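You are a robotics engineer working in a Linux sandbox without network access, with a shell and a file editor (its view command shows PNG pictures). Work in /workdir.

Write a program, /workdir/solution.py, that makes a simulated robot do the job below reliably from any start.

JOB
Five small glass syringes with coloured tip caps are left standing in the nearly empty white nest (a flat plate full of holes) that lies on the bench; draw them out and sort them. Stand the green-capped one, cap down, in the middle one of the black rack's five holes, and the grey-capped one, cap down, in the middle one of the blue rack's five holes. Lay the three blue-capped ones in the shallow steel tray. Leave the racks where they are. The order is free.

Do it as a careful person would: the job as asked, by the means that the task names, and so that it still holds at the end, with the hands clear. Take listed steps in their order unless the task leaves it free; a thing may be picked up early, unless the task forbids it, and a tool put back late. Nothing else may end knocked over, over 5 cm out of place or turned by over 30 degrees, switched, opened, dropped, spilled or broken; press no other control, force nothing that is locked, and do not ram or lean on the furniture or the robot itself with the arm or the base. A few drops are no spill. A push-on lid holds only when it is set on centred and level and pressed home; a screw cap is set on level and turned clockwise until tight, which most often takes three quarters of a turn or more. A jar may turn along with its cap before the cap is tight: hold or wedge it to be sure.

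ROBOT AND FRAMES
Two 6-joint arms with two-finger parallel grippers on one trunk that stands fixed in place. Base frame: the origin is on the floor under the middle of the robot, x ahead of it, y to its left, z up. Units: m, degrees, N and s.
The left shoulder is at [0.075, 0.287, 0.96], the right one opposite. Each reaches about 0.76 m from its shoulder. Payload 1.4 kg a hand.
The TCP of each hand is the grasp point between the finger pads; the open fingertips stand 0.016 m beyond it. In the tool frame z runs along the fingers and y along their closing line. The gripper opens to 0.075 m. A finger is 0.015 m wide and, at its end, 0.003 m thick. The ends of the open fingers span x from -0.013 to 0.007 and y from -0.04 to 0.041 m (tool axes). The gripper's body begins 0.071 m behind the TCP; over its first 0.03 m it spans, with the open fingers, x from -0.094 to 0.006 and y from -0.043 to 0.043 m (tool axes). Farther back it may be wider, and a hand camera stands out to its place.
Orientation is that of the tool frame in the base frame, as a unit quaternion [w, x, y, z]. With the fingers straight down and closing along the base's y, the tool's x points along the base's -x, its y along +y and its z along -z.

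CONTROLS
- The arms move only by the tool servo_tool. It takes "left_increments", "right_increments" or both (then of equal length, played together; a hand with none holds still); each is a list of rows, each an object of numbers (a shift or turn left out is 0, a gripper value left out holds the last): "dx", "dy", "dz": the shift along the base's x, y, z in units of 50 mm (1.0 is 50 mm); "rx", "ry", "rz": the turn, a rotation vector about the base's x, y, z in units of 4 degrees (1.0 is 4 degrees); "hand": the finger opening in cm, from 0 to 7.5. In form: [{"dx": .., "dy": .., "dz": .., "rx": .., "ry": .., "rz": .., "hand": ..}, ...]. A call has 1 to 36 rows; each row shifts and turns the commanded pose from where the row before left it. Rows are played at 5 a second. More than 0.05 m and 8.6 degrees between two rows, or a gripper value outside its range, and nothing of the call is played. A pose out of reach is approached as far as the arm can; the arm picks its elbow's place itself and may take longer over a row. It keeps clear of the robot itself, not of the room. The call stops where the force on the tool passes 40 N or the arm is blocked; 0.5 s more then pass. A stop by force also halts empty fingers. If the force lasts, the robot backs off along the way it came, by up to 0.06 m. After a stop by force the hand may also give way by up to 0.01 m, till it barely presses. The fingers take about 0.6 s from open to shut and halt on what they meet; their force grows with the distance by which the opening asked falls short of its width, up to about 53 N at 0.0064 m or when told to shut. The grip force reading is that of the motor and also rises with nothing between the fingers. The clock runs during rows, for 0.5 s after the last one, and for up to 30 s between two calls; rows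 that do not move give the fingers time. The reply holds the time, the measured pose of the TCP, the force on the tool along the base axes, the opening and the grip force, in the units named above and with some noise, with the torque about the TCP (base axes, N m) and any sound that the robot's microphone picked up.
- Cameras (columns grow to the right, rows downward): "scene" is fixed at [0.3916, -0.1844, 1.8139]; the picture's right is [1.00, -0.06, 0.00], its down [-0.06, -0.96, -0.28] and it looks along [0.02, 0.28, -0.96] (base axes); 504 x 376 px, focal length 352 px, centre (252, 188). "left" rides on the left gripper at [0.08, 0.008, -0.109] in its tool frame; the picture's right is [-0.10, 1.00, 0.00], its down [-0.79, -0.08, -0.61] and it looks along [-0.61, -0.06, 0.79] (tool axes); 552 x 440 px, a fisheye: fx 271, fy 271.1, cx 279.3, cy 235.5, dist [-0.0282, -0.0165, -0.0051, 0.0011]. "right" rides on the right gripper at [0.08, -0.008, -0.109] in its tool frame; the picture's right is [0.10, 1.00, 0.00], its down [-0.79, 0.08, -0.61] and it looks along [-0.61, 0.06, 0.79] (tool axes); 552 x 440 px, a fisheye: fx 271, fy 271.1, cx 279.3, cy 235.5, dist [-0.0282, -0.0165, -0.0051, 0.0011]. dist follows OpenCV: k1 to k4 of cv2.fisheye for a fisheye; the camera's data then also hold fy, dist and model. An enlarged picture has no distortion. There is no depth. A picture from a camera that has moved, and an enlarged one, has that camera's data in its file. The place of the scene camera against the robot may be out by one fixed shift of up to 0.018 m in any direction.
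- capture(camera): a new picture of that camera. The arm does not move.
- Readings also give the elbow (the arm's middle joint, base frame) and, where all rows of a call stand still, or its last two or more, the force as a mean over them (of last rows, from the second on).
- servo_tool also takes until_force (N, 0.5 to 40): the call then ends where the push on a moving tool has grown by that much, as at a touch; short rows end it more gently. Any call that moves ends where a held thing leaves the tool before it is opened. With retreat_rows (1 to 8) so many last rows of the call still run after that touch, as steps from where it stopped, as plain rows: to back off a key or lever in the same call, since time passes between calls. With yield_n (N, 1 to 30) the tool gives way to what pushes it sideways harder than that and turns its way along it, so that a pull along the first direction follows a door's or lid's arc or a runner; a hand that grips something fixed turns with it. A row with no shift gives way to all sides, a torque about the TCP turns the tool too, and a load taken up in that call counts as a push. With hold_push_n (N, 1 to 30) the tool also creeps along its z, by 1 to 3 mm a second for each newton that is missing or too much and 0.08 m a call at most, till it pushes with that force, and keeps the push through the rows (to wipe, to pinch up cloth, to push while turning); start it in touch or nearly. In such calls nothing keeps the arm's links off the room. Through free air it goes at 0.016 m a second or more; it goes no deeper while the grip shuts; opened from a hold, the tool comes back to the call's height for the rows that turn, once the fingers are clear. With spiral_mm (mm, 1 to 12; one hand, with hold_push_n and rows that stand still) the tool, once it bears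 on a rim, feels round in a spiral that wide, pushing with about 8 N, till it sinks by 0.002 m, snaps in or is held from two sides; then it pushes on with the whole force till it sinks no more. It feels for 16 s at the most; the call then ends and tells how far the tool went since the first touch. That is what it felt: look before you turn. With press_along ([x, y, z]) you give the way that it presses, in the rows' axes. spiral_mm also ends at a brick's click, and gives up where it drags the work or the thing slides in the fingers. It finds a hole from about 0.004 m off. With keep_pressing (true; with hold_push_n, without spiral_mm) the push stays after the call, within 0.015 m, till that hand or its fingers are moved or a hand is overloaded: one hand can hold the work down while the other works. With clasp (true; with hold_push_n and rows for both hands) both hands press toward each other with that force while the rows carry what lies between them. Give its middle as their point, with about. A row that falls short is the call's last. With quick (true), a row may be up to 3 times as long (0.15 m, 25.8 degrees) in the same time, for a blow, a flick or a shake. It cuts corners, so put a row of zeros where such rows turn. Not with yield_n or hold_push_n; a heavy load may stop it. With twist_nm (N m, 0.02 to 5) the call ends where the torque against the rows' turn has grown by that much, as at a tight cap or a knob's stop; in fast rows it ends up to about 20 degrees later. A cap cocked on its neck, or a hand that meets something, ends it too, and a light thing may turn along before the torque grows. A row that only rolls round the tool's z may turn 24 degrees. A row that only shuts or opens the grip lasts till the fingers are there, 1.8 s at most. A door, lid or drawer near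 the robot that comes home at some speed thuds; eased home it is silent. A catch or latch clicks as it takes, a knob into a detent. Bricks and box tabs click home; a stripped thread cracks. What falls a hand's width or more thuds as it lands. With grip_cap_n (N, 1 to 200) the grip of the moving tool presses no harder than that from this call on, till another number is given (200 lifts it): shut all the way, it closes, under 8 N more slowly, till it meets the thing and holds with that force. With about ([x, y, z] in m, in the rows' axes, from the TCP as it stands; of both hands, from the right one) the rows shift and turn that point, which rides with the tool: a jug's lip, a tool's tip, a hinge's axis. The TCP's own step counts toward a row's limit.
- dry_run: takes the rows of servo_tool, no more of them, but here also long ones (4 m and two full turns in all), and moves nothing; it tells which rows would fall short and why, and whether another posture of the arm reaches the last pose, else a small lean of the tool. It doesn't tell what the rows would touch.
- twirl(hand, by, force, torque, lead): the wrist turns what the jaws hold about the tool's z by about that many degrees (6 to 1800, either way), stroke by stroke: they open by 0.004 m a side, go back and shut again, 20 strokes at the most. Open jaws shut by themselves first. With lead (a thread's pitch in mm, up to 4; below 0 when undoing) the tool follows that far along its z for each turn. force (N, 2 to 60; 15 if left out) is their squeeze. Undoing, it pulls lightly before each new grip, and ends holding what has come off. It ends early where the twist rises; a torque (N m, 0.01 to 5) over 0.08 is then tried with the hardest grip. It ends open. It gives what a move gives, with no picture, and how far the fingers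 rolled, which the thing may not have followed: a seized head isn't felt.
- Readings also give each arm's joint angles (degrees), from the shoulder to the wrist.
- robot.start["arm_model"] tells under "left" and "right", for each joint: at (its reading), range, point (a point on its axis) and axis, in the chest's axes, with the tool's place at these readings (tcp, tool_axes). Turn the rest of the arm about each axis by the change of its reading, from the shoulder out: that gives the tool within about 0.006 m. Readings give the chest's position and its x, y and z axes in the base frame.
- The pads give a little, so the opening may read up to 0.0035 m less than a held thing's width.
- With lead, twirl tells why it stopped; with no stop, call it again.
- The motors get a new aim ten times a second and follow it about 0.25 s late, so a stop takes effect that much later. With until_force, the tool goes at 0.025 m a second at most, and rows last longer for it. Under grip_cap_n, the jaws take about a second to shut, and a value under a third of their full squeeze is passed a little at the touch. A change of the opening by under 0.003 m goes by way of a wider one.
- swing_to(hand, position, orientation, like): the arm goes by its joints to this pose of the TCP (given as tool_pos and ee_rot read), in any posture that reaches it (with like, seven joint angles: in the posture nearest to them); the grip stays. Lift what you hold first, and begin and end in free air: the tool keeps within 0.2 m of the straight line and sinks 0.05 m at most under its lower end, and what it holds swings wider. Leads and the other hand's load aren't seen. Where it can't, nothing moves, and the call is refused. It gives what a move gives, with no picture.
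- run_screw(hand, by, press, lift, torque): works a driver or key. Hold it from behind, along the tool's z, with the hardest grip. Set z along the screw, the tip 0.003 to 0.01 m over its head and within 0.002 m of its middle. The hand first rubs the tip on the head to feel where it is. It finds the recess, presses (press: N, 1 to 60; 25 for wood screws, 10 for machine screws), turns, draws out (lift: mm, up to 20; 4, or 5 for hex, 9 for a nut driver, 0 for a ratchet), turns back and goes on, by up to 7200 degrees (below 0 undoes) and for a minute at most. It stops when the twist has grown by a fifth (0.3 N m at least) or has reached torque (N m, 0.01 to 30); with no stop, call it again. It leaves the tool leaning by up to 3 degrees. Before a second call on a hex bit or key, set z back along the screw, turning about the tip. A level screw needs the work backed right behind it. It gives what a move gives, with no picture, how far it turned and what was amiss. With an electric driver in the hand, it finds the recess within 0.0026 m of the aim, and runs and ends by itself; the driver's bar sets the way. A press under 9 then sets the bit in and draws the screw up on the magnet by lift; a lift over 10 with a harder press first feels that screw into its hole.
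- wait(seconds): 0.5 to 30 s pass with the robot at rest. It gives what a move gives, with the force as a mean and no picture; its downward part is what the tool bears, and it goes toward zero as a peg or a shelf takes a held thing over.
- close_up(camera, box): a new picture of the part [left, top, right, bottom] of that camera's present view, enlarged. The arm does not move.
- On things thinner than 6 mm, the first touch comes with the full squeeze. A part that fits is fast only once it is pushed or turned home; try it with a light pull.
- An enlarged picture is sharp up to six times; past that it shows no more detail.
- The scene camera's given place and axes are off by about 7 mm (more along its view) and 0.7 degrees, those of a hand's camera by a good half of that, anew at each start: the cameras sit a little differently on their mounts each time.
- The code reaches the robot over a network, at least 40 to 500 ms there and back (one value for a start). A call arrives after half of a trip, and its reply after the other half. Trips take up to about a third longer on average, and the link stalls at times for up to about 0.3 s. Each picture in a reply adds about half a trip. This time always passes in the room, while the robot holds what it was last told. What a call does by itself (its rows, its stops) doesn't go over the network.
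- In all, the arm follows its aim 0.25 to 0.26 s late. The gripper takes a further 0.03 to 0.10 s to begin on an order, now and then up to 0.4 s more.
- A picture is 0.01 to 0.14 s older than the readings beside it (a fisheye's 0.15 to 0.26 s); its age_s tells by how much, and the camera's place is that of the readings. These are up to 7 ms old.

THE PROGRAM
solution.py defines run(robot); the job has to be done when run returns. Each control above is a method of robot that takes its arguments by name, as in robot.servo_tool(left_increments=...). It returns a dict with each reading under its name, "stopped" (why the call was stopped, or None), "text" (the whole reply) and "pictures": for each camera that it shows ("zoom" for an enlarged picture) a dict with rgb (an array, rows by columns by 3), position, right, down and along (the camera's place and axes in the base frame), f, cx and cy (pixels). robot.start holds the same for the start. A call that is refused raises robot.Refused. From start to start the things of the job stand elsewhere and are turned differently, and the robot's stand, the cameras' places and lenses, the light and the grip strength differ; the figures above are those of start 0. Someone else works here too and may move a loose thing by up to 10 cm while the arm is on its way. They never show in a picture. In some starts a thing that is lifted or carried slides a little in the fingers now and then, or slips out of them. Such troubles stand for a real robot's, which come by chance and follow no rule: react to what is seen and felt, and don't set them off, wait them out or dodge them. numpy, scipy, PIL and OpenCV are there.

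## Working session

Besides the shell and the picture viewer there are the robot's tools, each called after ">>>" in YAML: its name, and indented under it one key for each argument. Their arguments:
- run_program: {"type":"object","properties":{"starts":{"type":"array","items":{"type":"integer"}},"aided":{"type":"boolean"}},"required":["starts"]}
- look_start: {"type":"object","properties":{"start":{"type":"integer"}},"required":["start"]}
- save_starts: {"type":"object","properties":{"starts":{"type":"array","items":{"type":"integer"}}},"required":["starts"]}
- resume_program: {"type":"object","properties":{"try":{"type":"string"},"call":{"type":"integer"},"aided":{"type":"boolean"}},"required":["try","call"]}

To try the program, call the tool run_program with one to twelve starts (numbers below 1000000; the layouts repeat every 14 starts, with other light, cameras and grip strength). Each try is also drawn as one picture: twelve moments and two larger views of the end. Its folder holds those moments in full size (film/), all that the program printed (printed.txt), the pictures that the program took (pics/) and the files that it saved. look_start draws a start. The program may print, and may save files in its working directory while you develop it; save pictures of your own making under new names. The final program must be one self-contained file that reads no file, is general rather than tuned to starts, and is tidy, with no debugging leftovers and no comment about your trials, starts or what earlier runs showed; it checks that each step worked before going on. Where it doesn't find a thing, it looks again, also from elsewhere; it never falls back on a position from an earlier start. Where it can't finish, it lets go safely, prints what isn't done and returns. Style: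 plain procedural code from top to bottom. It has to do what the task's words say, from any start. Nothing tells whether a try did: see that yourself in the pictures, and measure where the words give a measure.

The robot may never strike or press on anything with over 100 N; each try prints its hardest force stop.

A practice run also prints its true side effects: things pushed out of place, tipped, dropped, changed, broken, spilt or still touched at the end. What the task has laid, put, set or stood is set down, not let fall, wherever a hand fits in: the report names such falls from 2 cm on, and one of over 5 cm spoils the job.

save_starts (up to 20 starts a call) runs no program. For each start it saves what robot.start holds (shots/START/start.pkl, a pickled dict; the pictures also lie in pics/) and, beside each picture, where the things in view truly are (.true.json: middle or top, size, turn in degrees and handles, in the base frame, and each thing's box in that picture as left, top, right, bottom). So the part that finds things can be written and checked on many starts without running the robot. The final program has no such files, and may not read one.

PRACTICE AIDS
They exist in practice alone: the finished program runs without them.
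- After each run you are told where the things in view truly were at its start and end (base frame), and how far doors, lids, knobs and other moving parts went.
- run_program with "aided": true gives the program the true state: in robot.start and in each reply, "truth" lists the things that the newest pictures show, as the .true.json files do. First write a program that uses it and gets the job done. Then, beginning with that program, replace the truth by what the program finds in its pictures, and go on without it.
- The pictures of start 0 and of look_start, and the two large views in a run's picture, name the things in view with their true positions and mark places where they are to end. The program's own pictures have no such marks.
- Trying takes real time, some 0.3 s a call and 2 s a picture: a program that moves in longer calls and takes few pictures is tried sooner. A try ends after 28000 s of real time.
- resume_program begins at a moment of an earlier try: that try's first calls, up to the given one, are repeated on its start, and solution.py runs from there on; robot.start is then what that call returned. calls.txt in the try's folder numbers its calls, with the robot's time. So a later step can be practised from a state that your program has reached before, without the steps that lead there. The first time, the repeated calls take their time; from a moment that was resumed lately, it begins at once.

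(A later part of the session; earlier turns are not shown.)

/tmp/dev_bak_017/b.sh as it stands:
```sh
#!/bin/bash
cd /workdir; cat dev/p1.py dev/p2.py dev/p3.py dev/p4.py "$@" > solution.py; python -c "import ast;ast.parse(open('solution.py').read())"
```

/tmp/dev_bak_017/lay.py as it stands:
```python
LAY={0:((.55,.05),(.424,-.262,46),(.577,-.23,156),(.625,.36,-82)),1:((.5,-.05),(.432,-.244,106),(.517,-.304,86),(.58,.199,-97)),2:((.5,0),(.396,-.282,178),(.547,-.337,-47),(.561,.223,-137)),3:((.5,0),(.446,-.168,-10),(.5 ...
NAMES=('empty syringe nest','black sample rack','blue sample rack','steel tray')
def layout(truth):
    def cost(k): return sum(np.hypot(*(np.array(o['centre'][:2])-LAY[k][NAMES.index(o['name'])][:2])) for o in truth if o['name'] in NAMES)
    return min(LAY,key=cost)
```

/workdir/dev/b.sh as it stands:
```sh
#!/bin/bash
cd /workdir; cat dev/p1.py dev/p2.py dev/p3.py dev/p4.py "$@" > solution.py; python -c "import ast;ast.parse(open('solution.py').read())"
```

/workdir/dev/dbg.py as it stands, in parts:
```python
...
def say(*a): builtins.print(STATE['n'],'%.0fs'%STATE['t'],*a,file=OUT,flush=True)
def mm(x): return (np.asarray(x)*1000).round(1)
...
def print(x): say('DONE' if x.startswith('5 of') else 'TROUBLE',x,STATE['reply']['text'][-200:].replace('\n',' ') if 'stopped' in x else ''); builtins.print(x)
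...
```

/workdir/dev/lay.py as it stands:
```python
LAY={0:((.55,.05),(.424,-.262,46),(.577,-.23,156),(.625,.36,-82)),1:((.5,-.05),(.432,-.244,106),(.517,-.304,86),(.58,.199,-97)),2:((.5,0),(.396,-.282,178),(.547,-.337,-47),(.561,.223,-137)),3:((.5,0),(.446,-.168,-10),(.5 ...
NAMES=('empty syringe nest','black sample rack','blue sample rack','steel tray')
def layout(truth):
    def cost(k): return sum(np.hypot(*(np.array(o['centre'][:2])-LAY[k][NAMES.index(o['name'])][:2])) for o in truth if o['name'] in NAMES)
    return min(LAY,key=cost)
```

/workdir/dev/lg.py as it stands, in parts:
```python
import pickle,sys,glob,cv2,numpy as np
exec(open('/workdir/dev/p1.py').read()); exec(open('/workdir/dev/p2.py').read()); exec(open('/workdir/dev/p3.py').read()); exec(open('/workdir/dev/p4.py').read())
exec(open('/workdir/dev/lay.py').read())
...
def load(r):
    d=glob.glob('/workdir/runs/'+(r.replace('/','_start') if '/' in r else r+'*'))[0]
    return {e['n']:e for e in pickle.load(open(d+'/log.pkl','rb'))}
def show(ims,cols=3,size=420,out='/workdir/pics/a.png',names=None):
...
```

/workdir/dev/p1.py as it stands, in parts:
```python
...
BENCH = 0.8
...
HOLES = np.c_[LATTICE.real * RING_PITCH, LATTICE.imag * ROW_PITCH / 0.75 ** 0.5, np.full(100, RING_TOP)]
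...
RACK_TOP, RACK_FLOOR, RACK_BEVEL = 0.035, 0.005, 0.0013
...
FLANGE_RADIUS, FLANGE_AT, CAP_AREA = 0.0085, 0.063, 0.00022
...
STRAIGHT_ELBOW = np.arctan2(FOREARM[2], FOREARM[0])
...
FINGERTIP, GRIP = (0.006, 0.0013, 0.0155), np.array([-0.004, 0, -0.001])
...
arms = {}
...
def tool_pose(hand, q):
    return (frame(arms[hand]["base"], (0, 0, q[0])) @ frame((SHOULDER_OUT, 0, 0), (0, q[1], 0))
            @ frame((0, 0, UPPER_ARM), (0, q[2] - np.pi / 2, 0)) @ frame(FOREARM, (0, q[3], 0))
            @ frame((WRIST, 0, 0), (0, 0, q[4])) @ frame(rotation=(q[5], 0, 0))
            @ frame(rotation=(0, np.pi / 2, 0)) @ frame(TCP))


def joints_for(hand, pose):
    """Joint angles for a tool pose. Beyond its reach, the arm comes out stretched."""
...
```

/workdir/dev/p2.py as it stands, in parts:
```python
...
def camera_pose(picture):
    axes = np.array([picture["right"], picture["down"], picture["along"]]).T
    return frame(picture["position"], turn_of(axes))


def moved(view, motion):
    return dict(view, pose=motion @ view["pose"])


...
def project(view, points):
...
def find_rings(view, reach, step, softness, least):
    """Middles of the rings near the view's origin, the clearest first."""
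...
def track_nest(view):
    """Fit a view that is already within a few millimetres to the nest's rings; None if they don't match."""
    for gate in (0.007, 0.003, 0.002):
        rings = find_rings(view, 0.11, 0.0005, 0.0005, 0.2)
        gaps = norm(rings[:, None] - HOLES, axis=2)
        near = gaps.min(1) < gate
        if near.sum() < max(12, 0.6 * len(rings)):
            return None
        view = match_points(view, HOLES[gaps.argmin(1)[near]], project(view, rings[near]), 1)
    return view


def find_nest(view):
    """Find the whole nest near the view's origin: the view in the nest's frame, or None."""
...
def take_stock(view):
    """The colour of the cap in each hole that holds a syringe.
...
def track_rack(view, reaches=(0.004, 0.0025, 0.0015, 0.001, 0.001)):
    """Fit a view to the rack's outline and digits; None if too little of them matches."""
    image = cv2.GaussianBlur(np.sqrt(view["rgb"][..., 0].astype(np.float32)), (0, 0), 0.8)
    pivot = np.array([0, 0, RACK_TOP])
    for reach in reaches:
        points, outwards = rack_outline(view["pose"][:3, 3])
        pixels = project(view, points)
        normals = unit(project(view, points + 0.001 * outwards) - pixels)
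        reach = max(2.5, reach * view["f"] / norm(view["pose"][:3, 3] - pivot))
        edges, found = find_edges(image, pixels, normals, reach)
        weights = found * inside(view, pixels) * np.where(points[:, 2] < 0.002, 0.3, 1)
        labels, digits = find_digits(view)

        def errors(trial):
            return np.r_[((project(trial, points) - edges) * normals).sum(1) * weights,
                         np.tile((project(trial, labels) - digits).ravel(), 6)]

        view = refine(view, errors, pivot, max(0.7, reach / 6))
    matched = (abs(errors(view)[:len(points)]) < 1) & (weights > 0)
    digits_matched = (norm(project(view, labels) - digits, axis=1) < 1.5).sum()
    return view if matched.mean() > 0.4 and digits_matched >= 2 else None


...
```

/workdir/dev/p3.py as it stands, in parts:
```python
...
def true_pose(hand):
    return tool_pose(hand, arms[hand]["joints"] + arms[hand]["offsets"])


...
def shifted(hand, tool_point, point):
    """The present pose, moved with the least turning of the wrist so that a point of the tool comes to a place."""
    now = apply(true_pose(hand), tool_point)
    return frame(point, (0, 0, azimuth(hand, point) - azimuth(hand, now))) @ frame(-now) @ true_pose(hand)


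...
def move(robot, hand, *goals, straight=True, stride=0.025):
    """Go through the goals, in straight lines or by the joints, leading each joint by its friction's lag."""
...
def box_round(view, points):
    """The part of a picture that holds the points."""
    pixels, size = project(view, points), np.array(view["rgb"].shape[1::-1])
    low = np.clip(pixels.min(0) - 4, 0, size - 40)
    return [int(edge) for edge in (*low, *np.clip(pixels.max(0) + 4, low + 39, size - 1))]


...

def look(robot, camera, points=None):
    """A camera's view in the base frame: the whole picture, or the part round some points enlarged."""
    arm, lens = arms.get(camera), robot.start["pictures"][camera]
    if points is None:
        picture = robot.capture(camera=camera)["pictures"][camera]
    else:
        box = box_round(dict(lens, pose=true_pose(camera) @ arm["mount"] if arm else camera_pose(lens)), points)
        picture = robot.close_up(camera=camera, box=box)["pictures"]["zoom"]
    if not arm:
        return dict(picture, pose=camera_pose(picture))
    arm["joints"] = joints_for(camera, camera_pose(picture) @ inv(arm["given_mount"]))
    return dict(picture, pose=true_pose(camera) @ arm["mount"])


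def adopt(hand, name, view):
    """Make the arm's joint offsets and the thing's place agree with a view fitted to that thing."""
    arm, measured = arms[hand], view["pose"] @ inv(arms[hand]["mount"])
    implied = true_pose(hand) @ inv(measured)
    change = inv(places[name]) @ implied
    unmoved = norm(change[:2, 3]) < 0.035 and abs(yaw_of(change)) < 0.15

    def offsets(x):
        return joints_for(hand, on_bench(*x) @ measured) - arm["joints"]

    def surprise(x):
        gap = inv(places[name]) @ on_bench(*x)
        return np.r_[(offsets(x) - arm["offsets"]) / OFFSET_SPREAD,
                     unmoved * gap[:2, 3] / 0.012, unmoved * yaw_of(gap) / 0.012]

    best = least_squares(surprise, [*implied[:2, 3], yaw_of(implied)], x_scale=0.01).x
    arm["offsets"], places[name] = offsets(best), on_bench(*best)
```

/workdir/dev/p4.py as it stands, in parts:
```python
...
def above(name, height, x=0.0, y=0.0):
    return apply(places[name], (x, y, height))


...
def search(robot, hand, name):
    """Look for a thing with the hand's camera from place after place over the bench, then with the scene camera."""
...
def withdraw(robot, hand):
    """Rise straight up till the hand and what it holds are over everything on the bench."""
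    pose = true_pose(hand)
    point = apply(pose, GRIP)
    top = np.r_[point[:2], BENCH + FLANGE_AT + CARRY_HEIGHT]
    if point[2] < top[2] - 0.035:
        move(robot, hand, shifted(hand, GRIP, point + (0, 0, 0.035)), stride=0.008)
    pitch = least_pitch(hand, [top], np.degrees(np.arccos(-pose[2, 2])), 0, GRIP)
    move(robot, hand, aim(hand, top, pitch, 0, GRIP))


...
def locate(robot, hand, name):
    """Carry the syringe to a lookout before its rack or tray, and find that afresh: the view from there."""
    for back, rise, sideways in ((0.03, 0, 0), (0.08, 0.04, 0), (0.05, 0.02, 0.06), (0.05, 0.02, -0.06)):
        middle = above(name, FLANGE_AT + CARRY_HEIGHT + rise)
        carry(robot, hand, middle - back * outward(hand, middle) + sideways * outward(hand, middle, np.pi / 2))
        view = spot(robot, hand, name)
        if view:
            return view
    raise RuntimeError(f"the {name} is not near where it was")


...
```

View /workdir/pics/a.png

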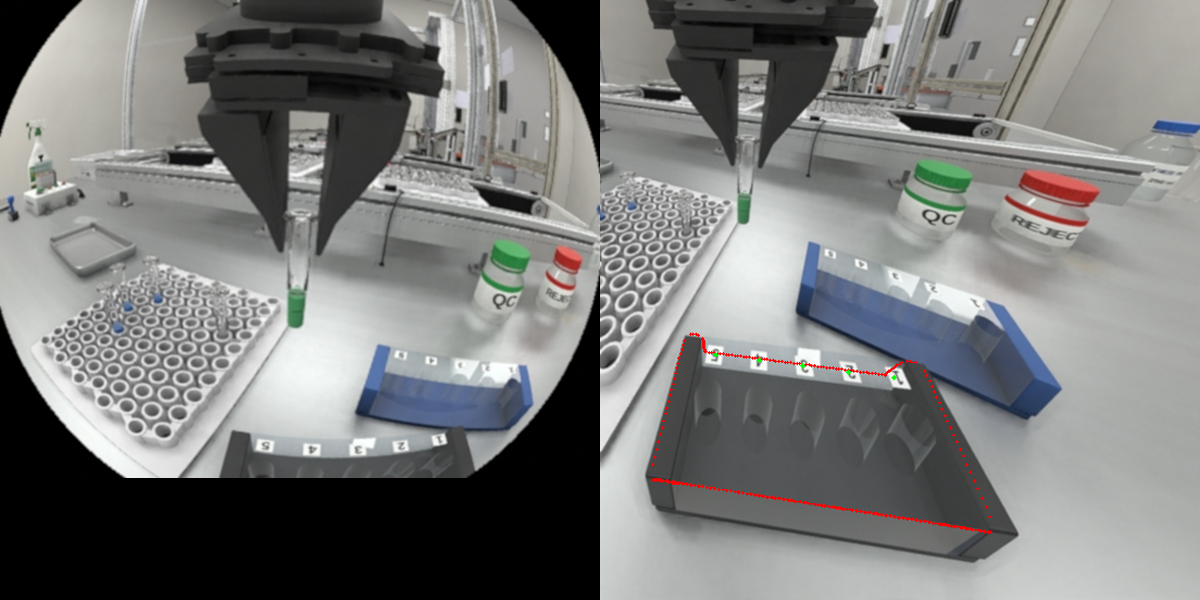

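```bash
cd /workdir; awk '$1>=84 && $1<=87 || $1>=159 && $1<=160' runs/019_start10/trace.txt | cut -c1-170; cat > dev/t_x.py <<'EOF'
__name__='x'
exec(open('/workdir/dev/lg.py').read())
ims=[]
for r,n in (('019/10',87),('019/10',160),('019/14',153)):
    e=load(r)[n]; v=moved(e['view'],inv(e['places']['nest'])); rings=find_rings(v,.11,.0005,.0005,.2)
    g=rings[:,None]-HOLES; k=norm(g,axis=2).argmin(1); d=g[np.arange(len(k)),k]; print(len(rings),(norm(d,axis=1)*1000).round()[:30])
    im=v['rgb'].copy()
    for p in project(v,HOLES): cv2.circle(im,np.int32(p).tolist(),3,(255,0,0),-1)
    for p in project(v,rings): cv2.circle(im,np.int32(p).tolist(),3,(0,255,0),-1)
    ims.append(im[::-1,::-1].copy()); print(find_nest(v) is not None)
show(ims,3,520)
EOF
python dev/t_x.py
```

```text
84 163s   move r goal [626.5 -63.7 899.8] err [-0.1 -2.9 -9. ] dq [-0.22, -0.3, 2.46, -1.68, 0.05, -0.5] w 0.042
85 163s   adopt nest tcp [627.4 -66.2 893.7] off [-0.8 -0.1 -0.1 -0.7  0.5  3.7] place [610.   1.] -3.6
85 163s STOCK {63: 'blue', 66: 'blue', 75: 'blue', 16: 'grey'}
86 165s   move r goal [628.2 -61.6 887.8] err [0.6 0.4 6.2] dq [0.06, 0.3, -1.88, 1.34, -0.2, 0.06] w 0.0299
87 165s TROUBLE deliver: the nest is not where it was 
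159 261s   move l goal [638.3  17.5 899.5] err [-4.8  1.5 -0.5] dq [-0.04, -1.45, 2.56, -0.41, -0.15, 0.15] w 0.0262
160 261s TROUBLE deliver: the nest is not where it was 
64 [ 9.  7.  8.  8.  9.  8.  8.  7.  8.  9.  7.  7.  7.  7.  6.  7.  7.  8.  6.  9.  6.  6.  5.  6.  9.  6.  5.  6. 10.  6.]
False
60 [8. 8. 8. 8. 8. 8. 8. 8. 8. 8. 8. 7. 8. 8. 8. 7. 7. 7. 8. 8. 8. 7. 7. 7. 7. 7. 7. 7. 7. 8.]
False
63 [7. 7. 8. 7. 7. 7. 7. 8. 7. 7. 7. 7. 8. 8. 7. 8. 8. 7. 7. 8. 8. 7. 8. 7. 8. 7. 7. 8. 8. 7.]
False
```

View /workdir/pics/a.png

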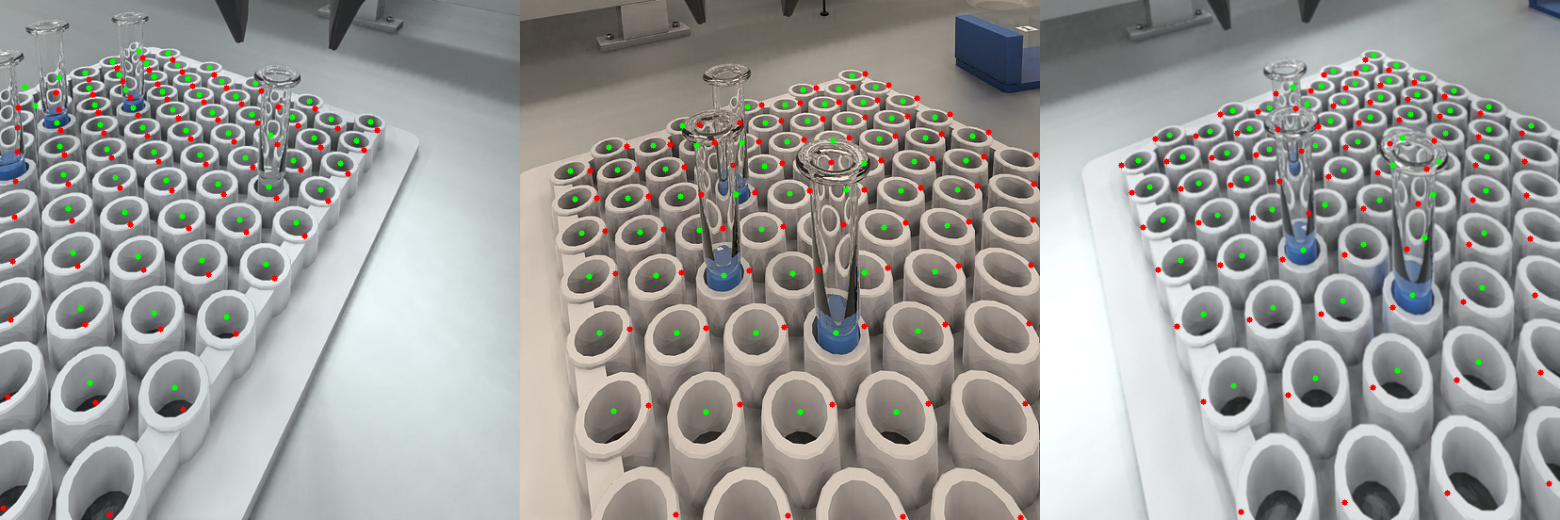

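```bash
cd /workdir; python - <<'EOF'
def sub(f,a,b):
    s=open(f).read(); assert s.count(a)==1,(f,a,s.count(a)); open(f,'w').write(s.replace(a,b))
def between(f,a,b,new):
    s=open(f).read(); i=s.index(a); j=s.index(b,i) if b else len(s); open(f,'w').write(s[:i]+new+s[j:])
sub('dev/p2.py','''; None if too little of them matches."""
''','''; None if too little of them matches or the rack comes out tilted."""
''')
sub('dev/p2.py','''    pivot = np.array([0, 0, RACK_TOP])
''','''    pivot, up = np.array([0, 0, RACK_TOP]), view["pose"][2, :3]
''')
sub('dev/p2.py','''    return view if matched.mean() > 0.4 and digits_matched >= 2 else None''','''    return view if matched.mean() > 0.4 and digits_matched >= 2 and norm(view["pose"][2, :3] - up) < 0.1 else None''')
sub('dev/p4.py','''    for back, rise, sideways in ((0.03, 0, 0), (0.08, 0.04, 0), (0.05, 0.02, 0.06), (0.05, 0.02, -0.06)):
''','''    for back, rise, sideways in ((0.03, 0, 0), (0.04, 0.02, 0), (0.08, 0.04, 0), (0.05, 0.02, 0.06), (0.05, 0.02, -0.06)):
''')
sub('dev/p4.py','''        if view:
            return view
''','''        if view and norm((above(name, 0) - middle)[:2]) < 0.04:
            return view
''')
sub('dev/p4.py','''    if point[2] < top[2] - 0.035:
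        move(robot, hand, shifted(hand, GRIP, point + (0, 0, 0.035)), stride=0.008)
''','''    rise = min(0.035, BENCH + FLANGE_AT + 0.039 - point[2])
    if rise > 0.005:
        move(robot, hand, shifted(hand, GRIP, point + (0, 0, rise)), stride=0.008)
''')
EOF
cat > dev/inj2.py <<'EOF'

# ---- settle experiment
_play=play
def play(robot,hand,poses,**o):
    _play(robot,hand,poses,**o)
    if o: return
    q0=arms[hand]['joints']; p=[tool_pose(hand,q0)[:3,3]]
    for k in range(3):
        _play(robot,hand,poses[-1:]); p.append(tool_pose(hand,arms[hand]['joints'])[:3,3])
    say('SETTLE',len(poses),'elbow %.0f'%np.degrees(q0[2]-STRAIGHT_ELBOW),mm(norm(np.diff(p,axis=0),axis=1)).tolist(),np.degrees(arms[hand]['joints']-q0).round(2).tolist())
EOF
dev/b.sh dev/dbg.py dev/inj2.py
```

```text
(no output)
```

>>> run_program:
  starts: [10]
  aided: true

```text
start 10: the program ran to its end; ended at 556 s after 496 calls; force stops 0; side effects: none; picture: runs/020_start10/film.png
truly, at the start (base frame, m): green capped syringe middle [0.575, -0.078, 0.832], turned -90.0 degrees; black sample rack hole 3 top [0.472, -0.291, 0.805], turned 144.0 degrees; grey capped syringe middle [0.625, -0.061, 0.832], turned -90.0 degrees; blue sample rack hole 3 top [0.658, -0.231, 0.805], turned -106.0 degrees; blue capped syringe middle [0.575, 0.026, 0.832], turned -90.0 degrees; steel tray middle [0.518, 0.271, 0.809], turned 82.0 degrees; blue capped syringe middle [0.605, 0.043, 0.832], turned -90.0 degrees; blue capped syringe middle [0.635, 0.026, 0.832], turned -90.0 degrees; black sample rack middle [0.472, -0.291, 0.817], turned 144.0 degrees; empty syringe nest middle [0.6, 0.0, 0.808], turned -90.0 degrees; blue sample rack middle [0.658, -0.231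, 0.817], turned -106.0 degrees
truly, at the end (base frame, m): green capped syringe middle [0.471, -0.291, 0.837], turned -112.0 degrees; black sample rack hole 3 top [0.472, -0.291, 0.805], turned 144.0 degrees; grey capped syringe middle [0.657, -0.23, 0.837], turned -107.0 degrees; blue sample rack hole 3 top [0.658, -0.231, 0.805], turned -106.0 degrees; blue capped syringe middle [0.513, 0.291, 0.81], turned -90.0 degrees; steel tray middle [0.518, 0.271, 0.809], turned 82.0 degrees; blue capped syringe middle [0.511, 0.264, 0.81], turned -94.0 degrees; blue capped syringe middle [0.498, 0.222, 0.81], turned -97.0 degrees; black sample rack middle [0.472, -0.291, 0.817], turned 144.0 degrees; batch record pad middle [0.51, 0.7, 0.804], turned -87.0 degrees
truly, parts that move: row lifter switch turns from -45 (shut) to 45 (open) degrees: 45 at the start, 45 to 45 on the way, 45 at the end; nest stops switch turns from -45 (shut) to 45 (open) degrees: -45 at the start, -45 to -45 on the way, -45 at the end; green start button slides from 0 (shut) to 4 (open) mm: -0 at the start, -0 to -0 on the way, -0 at the end; left cupboard door turns from 0 (shut) to 100 (open) degrees: 0 at the start, 0 to 0 on the way, 0 at the end
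5 of 5 syringes are sorted.
```

```bash
cd /workdir; grep -A1 SETTLE runs/020_start10/trace.txt | grep -v "^--" | python -c "
import sys,re,ast
L=sys.stdin.read().split('\n'); c=0
for a,b in zip(L,L[1:]):
    if 'SETTLE' in a:
        c+=1; m=ast.literal_eval(re.search(r'\[.*?\]',a)[0])
        if max(m)>.5: print(a.split('SETTLE')[1],'|',b[b.find('goal'):b.find(' w ')])
print(c)
"
```

```text
 6 elbow 99 [0.1, 0.1, 0.9] [-0.12, 0.03, 0.04, 0.03, 0.06, -0.1] | goal [ 473.9 -284.9  873.1] err [-0.6  0.  -1.6] dq [0.03, 0.17, 0.07, -0.02, -0.09, 0.11]
 7 elbow 20 [1.4, 0.5, 0.1] [-0.07, 0.16, -0.56, 0.38, 0.15, -0.02] | goal [624.  -53.5 899.7] err [0.2 1.5 1.1] dq [0.09, 1.11, -2.5, 1.61, 0.12, 0.12]
 4 elbow 16 [1.2, 0.1, 0.1] [0.02, 0.25, -0.7, 0.3, 0.02, -0.1] | goal [ 661.7 -222.8  941.7] err [2.5 0.4 7.3] dq [0.04, 0.85, -2.98, 1.39, -0.12, 0.03]
 6 elbow 36 [3.8, 1.1, 0.1] [-0.0, 0.19, 0.61, -0.71, 0.06, -0.22] | goal [610.3  42.8 899.7] err [ 1.1 -0.7 -2.7] dq [0.03, 0.28, 0.18, -0.61, -0.05, -0.46]
 7 elbow 49 [0.1, 0.9, 0.6] [0.04, -0.06, 0.05, 0.02, -0.02, 0.03] | goal [583.3  26.7 895.3] err [-0.2  0.6 -3.5] dq [0.03, 0.04, 0.7, -0.69, 0.03, -0.03]
97
```

```bash
cd /workdir; python - <<'EOF'
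def sub(f,a,b):
    s=open(f).read(); assert s.count(a)==1,(f,a,s.count(a)); open(f,'w').write(s.replace(a,b))
def between(f,a,b,new):
    s=open(f).read(); i=s.index(a); j=s.index(b,i) if b else len(s); open(f,'w').write(s[:i]+new+s[j:])
between('dev/p3.py','def look(','def adopt(','''def take_picture(robot, camera, pose, points):
    if points is None:
        return robot.capture(camera=camera)["pictures"][camera]
    box = box_round(dict(robot.start["pictures"][camera], pose=pose), points)
    return robot.close_up(camera=camera, box=box)["pictures"]["zoom"]


def look(robot, camera, points=None):
    """A camera's view in the base frame, once it is at rest: whole, or the part round some points enlarged."""
    if camera == "scene":
        pose = camera_pose(robot.start["pictures"][camera])
        return dict(take_picture(robot, camera, pose, points), pose=pose)
    arm = arms[camera]
    for _ in range(4):
        before = true_pose(camera)
        picture = take_picture(robot, camera, before @ arm["mount"], points)
        arm["joints"] = joints_for(camera, camera_pose(picture) @ inv(arm["given_mount"]))
        if norm((true_pose(camera) - before)[:3, 3]) < 0.0008:
            break
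    return dict(picture, pose=true_pose(camera) @ arm["mount"])


''')
sub('dev/p2.py','for gate in (0.007, 0.003, 0.002):','for gate in (0.0095, 0.003, 0.002):')
EOF
cat > dev/t_x.py <<'EOF'
__name__='x'
exec(open('/workdir/dev/lg.py').read())
for r,n in (('019/10',87),('019/10',160),('019/14',153)):
    e=load(r)[n]; v=moved(e['view'],inv(e['places']['nest'])); t=track_nest(v); print(t is not None and take_stock(t))
import re,ast,collections
C=collections.Counter()
for t in sorted(glob.glob('/workdir/runs/0[12][05-9]_*/trace.txt')):
    T=open(t).read().split('\n'); left={3:'green',16:'grey',63:'blue',75:'blue',66:'blue'}; plan=None; stage='survey'
    if '010_' in t: continue
    for l in T:
        if ' STOCK ' in l:
            s=ast.literal_eval(l[l.index('{'):]); 
            diff=tuple(sorted([('miss',k) for k in left if k not in s]+[('wrong',k,c) for k,c in s.items() if left.get(k)!=c]))
            C[(len(left),stage,diff)]+=1
        if ' PLAN ' in l: plan=int(l.split()[3]); stage='close'
        if 'TROUBLE' in l: stage='survey'
        if 'GRIP 0 ' in l: left.pop(plan,None); stage='survey'
for k in sorted(C): print(k,C[k])
EOF
python dev/t_x.py
```

```text
{np.int64(63): 'blue', np.int64(66): 'blue', np.int64(75): 'blue', np.int64(16): 'grey'}
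{np.int64(63): 'blue', np.int64(66): 'blue', np.int64(75): 'blue'}
{np.int64(63): 'blue', np.int64(75): 'blue'}
(1, 'close', ()) 38
(1, 'survey', ()) 38
(2, 'close', ()) 14
(2, 'close', (('miss', 66),)) 24
(2, 'survey', ()) 11
(2, 'survey', (('miss', 66),)) 28
(3, 'close', ()) 1
(3, 'close', (('miss', 66),)) 38
(3, 'survey', ()) 13
(3, 'survey', (('miss', 66),)) 29
(4, 'close', ()) 41
(4, 'survey', ()) 41
(5, 'close', (('miss', 16),)) 40
(5, 'survey', (('miss', 16),)) 21
(5, 'survey', (('miss', 16), ('wrong', 17, 'grey'))) 6
(5, 'survey', (('miss', 16), ('wrong', 27, 'grey'))) 11
(5, 'survey', (('miss', 16), ('wrong', 28, 'grey'))) 1
(5, 'survey', (('miss', 75),)) 1
```

```bash
cd /workdir; ls; ls dev; cat dev/b.sh; wc -l dev/p*.py; cat dev/p1.py
```

```text
dev
pics
runs
shots
solution.py
start0
b.sh
base.py
cal.pkl
dbg.py
ds.py
e1.py
e2.py
e3.py
e4.py
e5.py
fl.pkl
inj.py
inj2.py
kin.py
lay.py
lg.py
mk.sh
mont.py
mv.py
nv.pkl
nv2.pkl
ok014.py
ok016.py
p1.py
p2.py
p3.py
p4.py
rack.py
rv.pkl
seat.pkl
seat2.pkl
sm.py
t1.py
t10.py
t11.py
t12.py
t13.py
t14.py
t15.py
t16.py
t17.py
t18.py
t19.py
t2.py
t20.py
t21.py
t22.py
t23.py
t24.py
t25.py
t26.py
t27.py
t28.py
t3.py
t4.py
t5.py
t6.py
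t7.py
t8.py
t9.py
t_cal.py
t_fs.py
t_rc.py
t_seat.py
t_seat2.py
t_tray.py
t_x.py
tv.pkl
v.py
vis.py
#!/bin/bash
cd /workdir; cat dev/p1.py dev/p2.py dev/p3.py dev/p4.py "$@" > solution.py; python -c "import ast;ast.parse(open('solution.py').read())"
  118 dev/p1.py
  377 dev/p2.py
  244 dev/p3.py
  401 dev/p4.py
 1140 total
"""Draw five syringes out of the nest and sort them into two racks and a tray.

The scene camera gives rough places. Everything close up is steered by the hand's own
camera, because the arm's readings are off by more than the holes allow.

Poses are 4 x 4 matrices. A thing's frame has its origin on the bench under its middle.
"""
import cv2
import numpy as np
from numpy.linalg import inv, norm
from scipy import ndimage, signal
from scipy.optimize import least_squares
from scipy.spatial.transform import Rotation

BENCH = 0.8
WORK_AREA = ((0.22, -0.56), (0.80, 0.52))
JOBS = [("green", "black rack"), ("grey", "blue rack")] + [("blue", "tray")] * 3

# Nest: ten staggered rows of ten rings.
RING_PITCH, ROW_PITCH, RING_TOP = 0.0195, 0.0172, 0.017
RING_INNER, RING_MIDDLE, RING_OUTER = 0.0057, 0.0068, 0.0079
LATTICE = np.array([i - 4.25 - j % 2 / 2 + 1j * (j - 4.5) * 0.75 ** 0.5 for j in range(10) for i in range(10)])
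HOLES = np.c_[LATTICE.real * RING_PITCH, LATTICE.imag * ROW_PITCH / 0.75 ** 0.5, np.full(100, RING_TOP)]

# Rack: a clear block between two end posts on a base, with a numbered label at each hole.
RACK_TOP, RACK_FLOOR, RACK_BEVEL = 0.035, 0.005, 0.0013
RACK_BOXES = np.array([[[-0.07, -0.024, 0.0035], [-0.059, 0.024, RACK_TOP]],
                       [[0.059, -0.024, 0.0035], [0.07, 0.024, RACK_TOP]],
                       [[-0.07, -0.024, -0.001], [0.07, 0.024, 0.0055]]])
LABELS = np.array([[(k - 2) * 0.025, -0.016, RACK_TOP] for k in range(5)])
DIGIT_STROKES_MM = (
    ((-1.8, 1.5), (-0.1, 2.55), (-0.1, -2.4), (-1.8, -2.4), (1.5, -2.4)),
    ((-2, 1.7), (-1.3, 2.5), (-0.2, 2.65), (0.8, 2.2), (1, 1.2), (0.2, 0.1), (-1.3, -1), (-2, -2.25), (1.3, -2.25)),
    ((-1.85, 2.1), (-0.35, 2.7), (1.1, 2), (1, 0.9), (-0.45, 0.2), (1.2, -0.5), (1.3, -1.6), (-0.25, -2.35),
     (-1.95, -1.4)),
    ((0.7, -2.35), (0.7, 2.55), (-2, -1.1), (1.65, -1.1)),
    ((1, 2.5), (-1.6, 2.5), (-1.8, 0.3), (-0.2, 0.7), (1, -0.1), (1.1, -1.3), (-0.3, -2.2), (-1.9, -1.4)))

TRAY_HALF, TRAY_TOP, TRAY_WALL, TRAY_FLOOR = np.array([0.085, 0.055]), 0.018, 0.005, 0.0015

# Syringe, measured from the tip of its cap.
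CAP_END, CAP_RADIUS, CAP_COLLAR, CAP_GROOVE, CAP_LENGTH = 0.004, 0.0046, 0.0048, 0.0123, 0.022
FLANGE_RADIUS, FLANGE_AT, CAP_AREA = 0.0085, 0.063, 0.00022

# Arm: links, joint ranges, and how far each joint lags behind its command through friction.
SIDE = {"left": 1, "right": -1}
SHOULDER_OUT, UPPER_ARM, FOREARM, WRIST, TCP = 0.02, 0.264, (0.245, 0, 0.06), 0.074, (0.044, 0, 0.1663)
STRAIGHT_ELBOW = np.arctan2(FOREARM[2], FOREARM[0])
JOINT_LOW = np.r_[np.radians([-148, -88]), STRAIGHT_ELBOW + 0.15, np.radians([-88, -88, -118])]
JOINT_HIGH = np.radians([148, 118, 175, 88, 88, 118])
FRICTION_LAG = np.radians([0.19, 0.75, 0.38, 0.18, 0.22, 0.25])
OFFSET_SPREAD = np.radians([0.7, 0.7, 0.7, 2, 2, 2])

# Hand, in the tool's frame: the corner of a fingertip beyond the opening, and where a flange is held.
FINGERTIP, GRIP = (0.006, 0.0013, 0.0155), np.array([-0.004, 0, -0.001])
PICK_OPENING, GRIP_FORCE, CARRY_HEIGHT = 0.026, 15, 0.082

arms = {}
places = {}


# ---------------------------------------------------------------- geometry

def frame(position=(0, 0, 0), rotation=(0, 0, 0)):
    pose = np.eye(4)
    pose[:3, :3] = cv2.Rodrigues(np.array(rotation, float))[0]
    pose[:3, 3] = position
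    return pose


def on_bench(x, y, yaw):
    return frame((x, y, BENCH), (0, 0, yaw))


def yaw_of(pose):
    return np.arctan2(pose[1, 0], pose[0, 0])


def turn_of(pose):
    return Rotation.from_matrix(pose[:3, :3]).as_rotvec()


def apply(pose, points):
    return np.asarray(points) @ pose[:3, :3].T + pose[:3, 3]


def unit(vectors):
    return vectors / (norm(vectors, axis=-1, keepdims=True) + 1e-12)


def nudge(change, pivot):
    """The motion that shifts by change[:3] and turns by change[3:] about a pivot."""
    return frame(change[:3] + pivot, change[3:]) @ frame(-np.asarray(pivot))


def tool_pose(hand, q):
    return (frame(arms[hand]["base"], (0, 0, q[0])) @ frame((SHOULDER_OUT, 0, 0), (0, q[1], 0))
            @ frame((0, 0, UPPER_ARM), (0, q[2] - np.pi / 2, 0)) @ frame(FOREARM, (0, q[3], 0))
            @ frame((WRIST, 0, 0), (0, 0, q[4])) @ frame(rotation=(q[5], 0, 0))
            @ frame(rotation=(0, np.pi / 2, 0)) @ frame(TCP))


def joints_for(hand, pose):
    """Joint angles for a tool pose. Beyond its reach, the arm comes out stretched."""
    wrist = apply(pose, -np.array(TCP)) - arms[hand]["base"]
    azimuth = np.arctan2(wrist[1], wrist[0])
    m = frame(rotation=(0, 0, -azimuth)) @ pose @ frame(rotation=(0, -np.pi / 2, 0))
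    pitch = np.arctan2(-m[2, 0], m[0, 0])
    out = norm(wrist[:2]) - SHOULDER_OUT - WRIST * np.cos(pitch)
    up = wrist[2] + WRIST * np.sin(pitch)
    fore = norm(FOREARM)
    bend = np.arccos(np.clip((out ** 2 + up ** 2 - UPPER_ARM ** 2 - fore ** 2) / (2 * UPPER_ARM * fore), -1, 1))
    shoulder = np.arctan2(out, up) - np.arctan2(fore * np.sin(bend), UPPER_ARM + fore * np.cos(bend))
    elbow = bend + STRAIGHT_ELBOW
    return np.array([azimuth, shoulder, elbow, pitch - shoulder - elbow + np.pi / 2,
                     np.arcsin(np.clip(m[1, 0], -1, 1)), np.arctan2(-m[1, 2], m[1, 1])])
```

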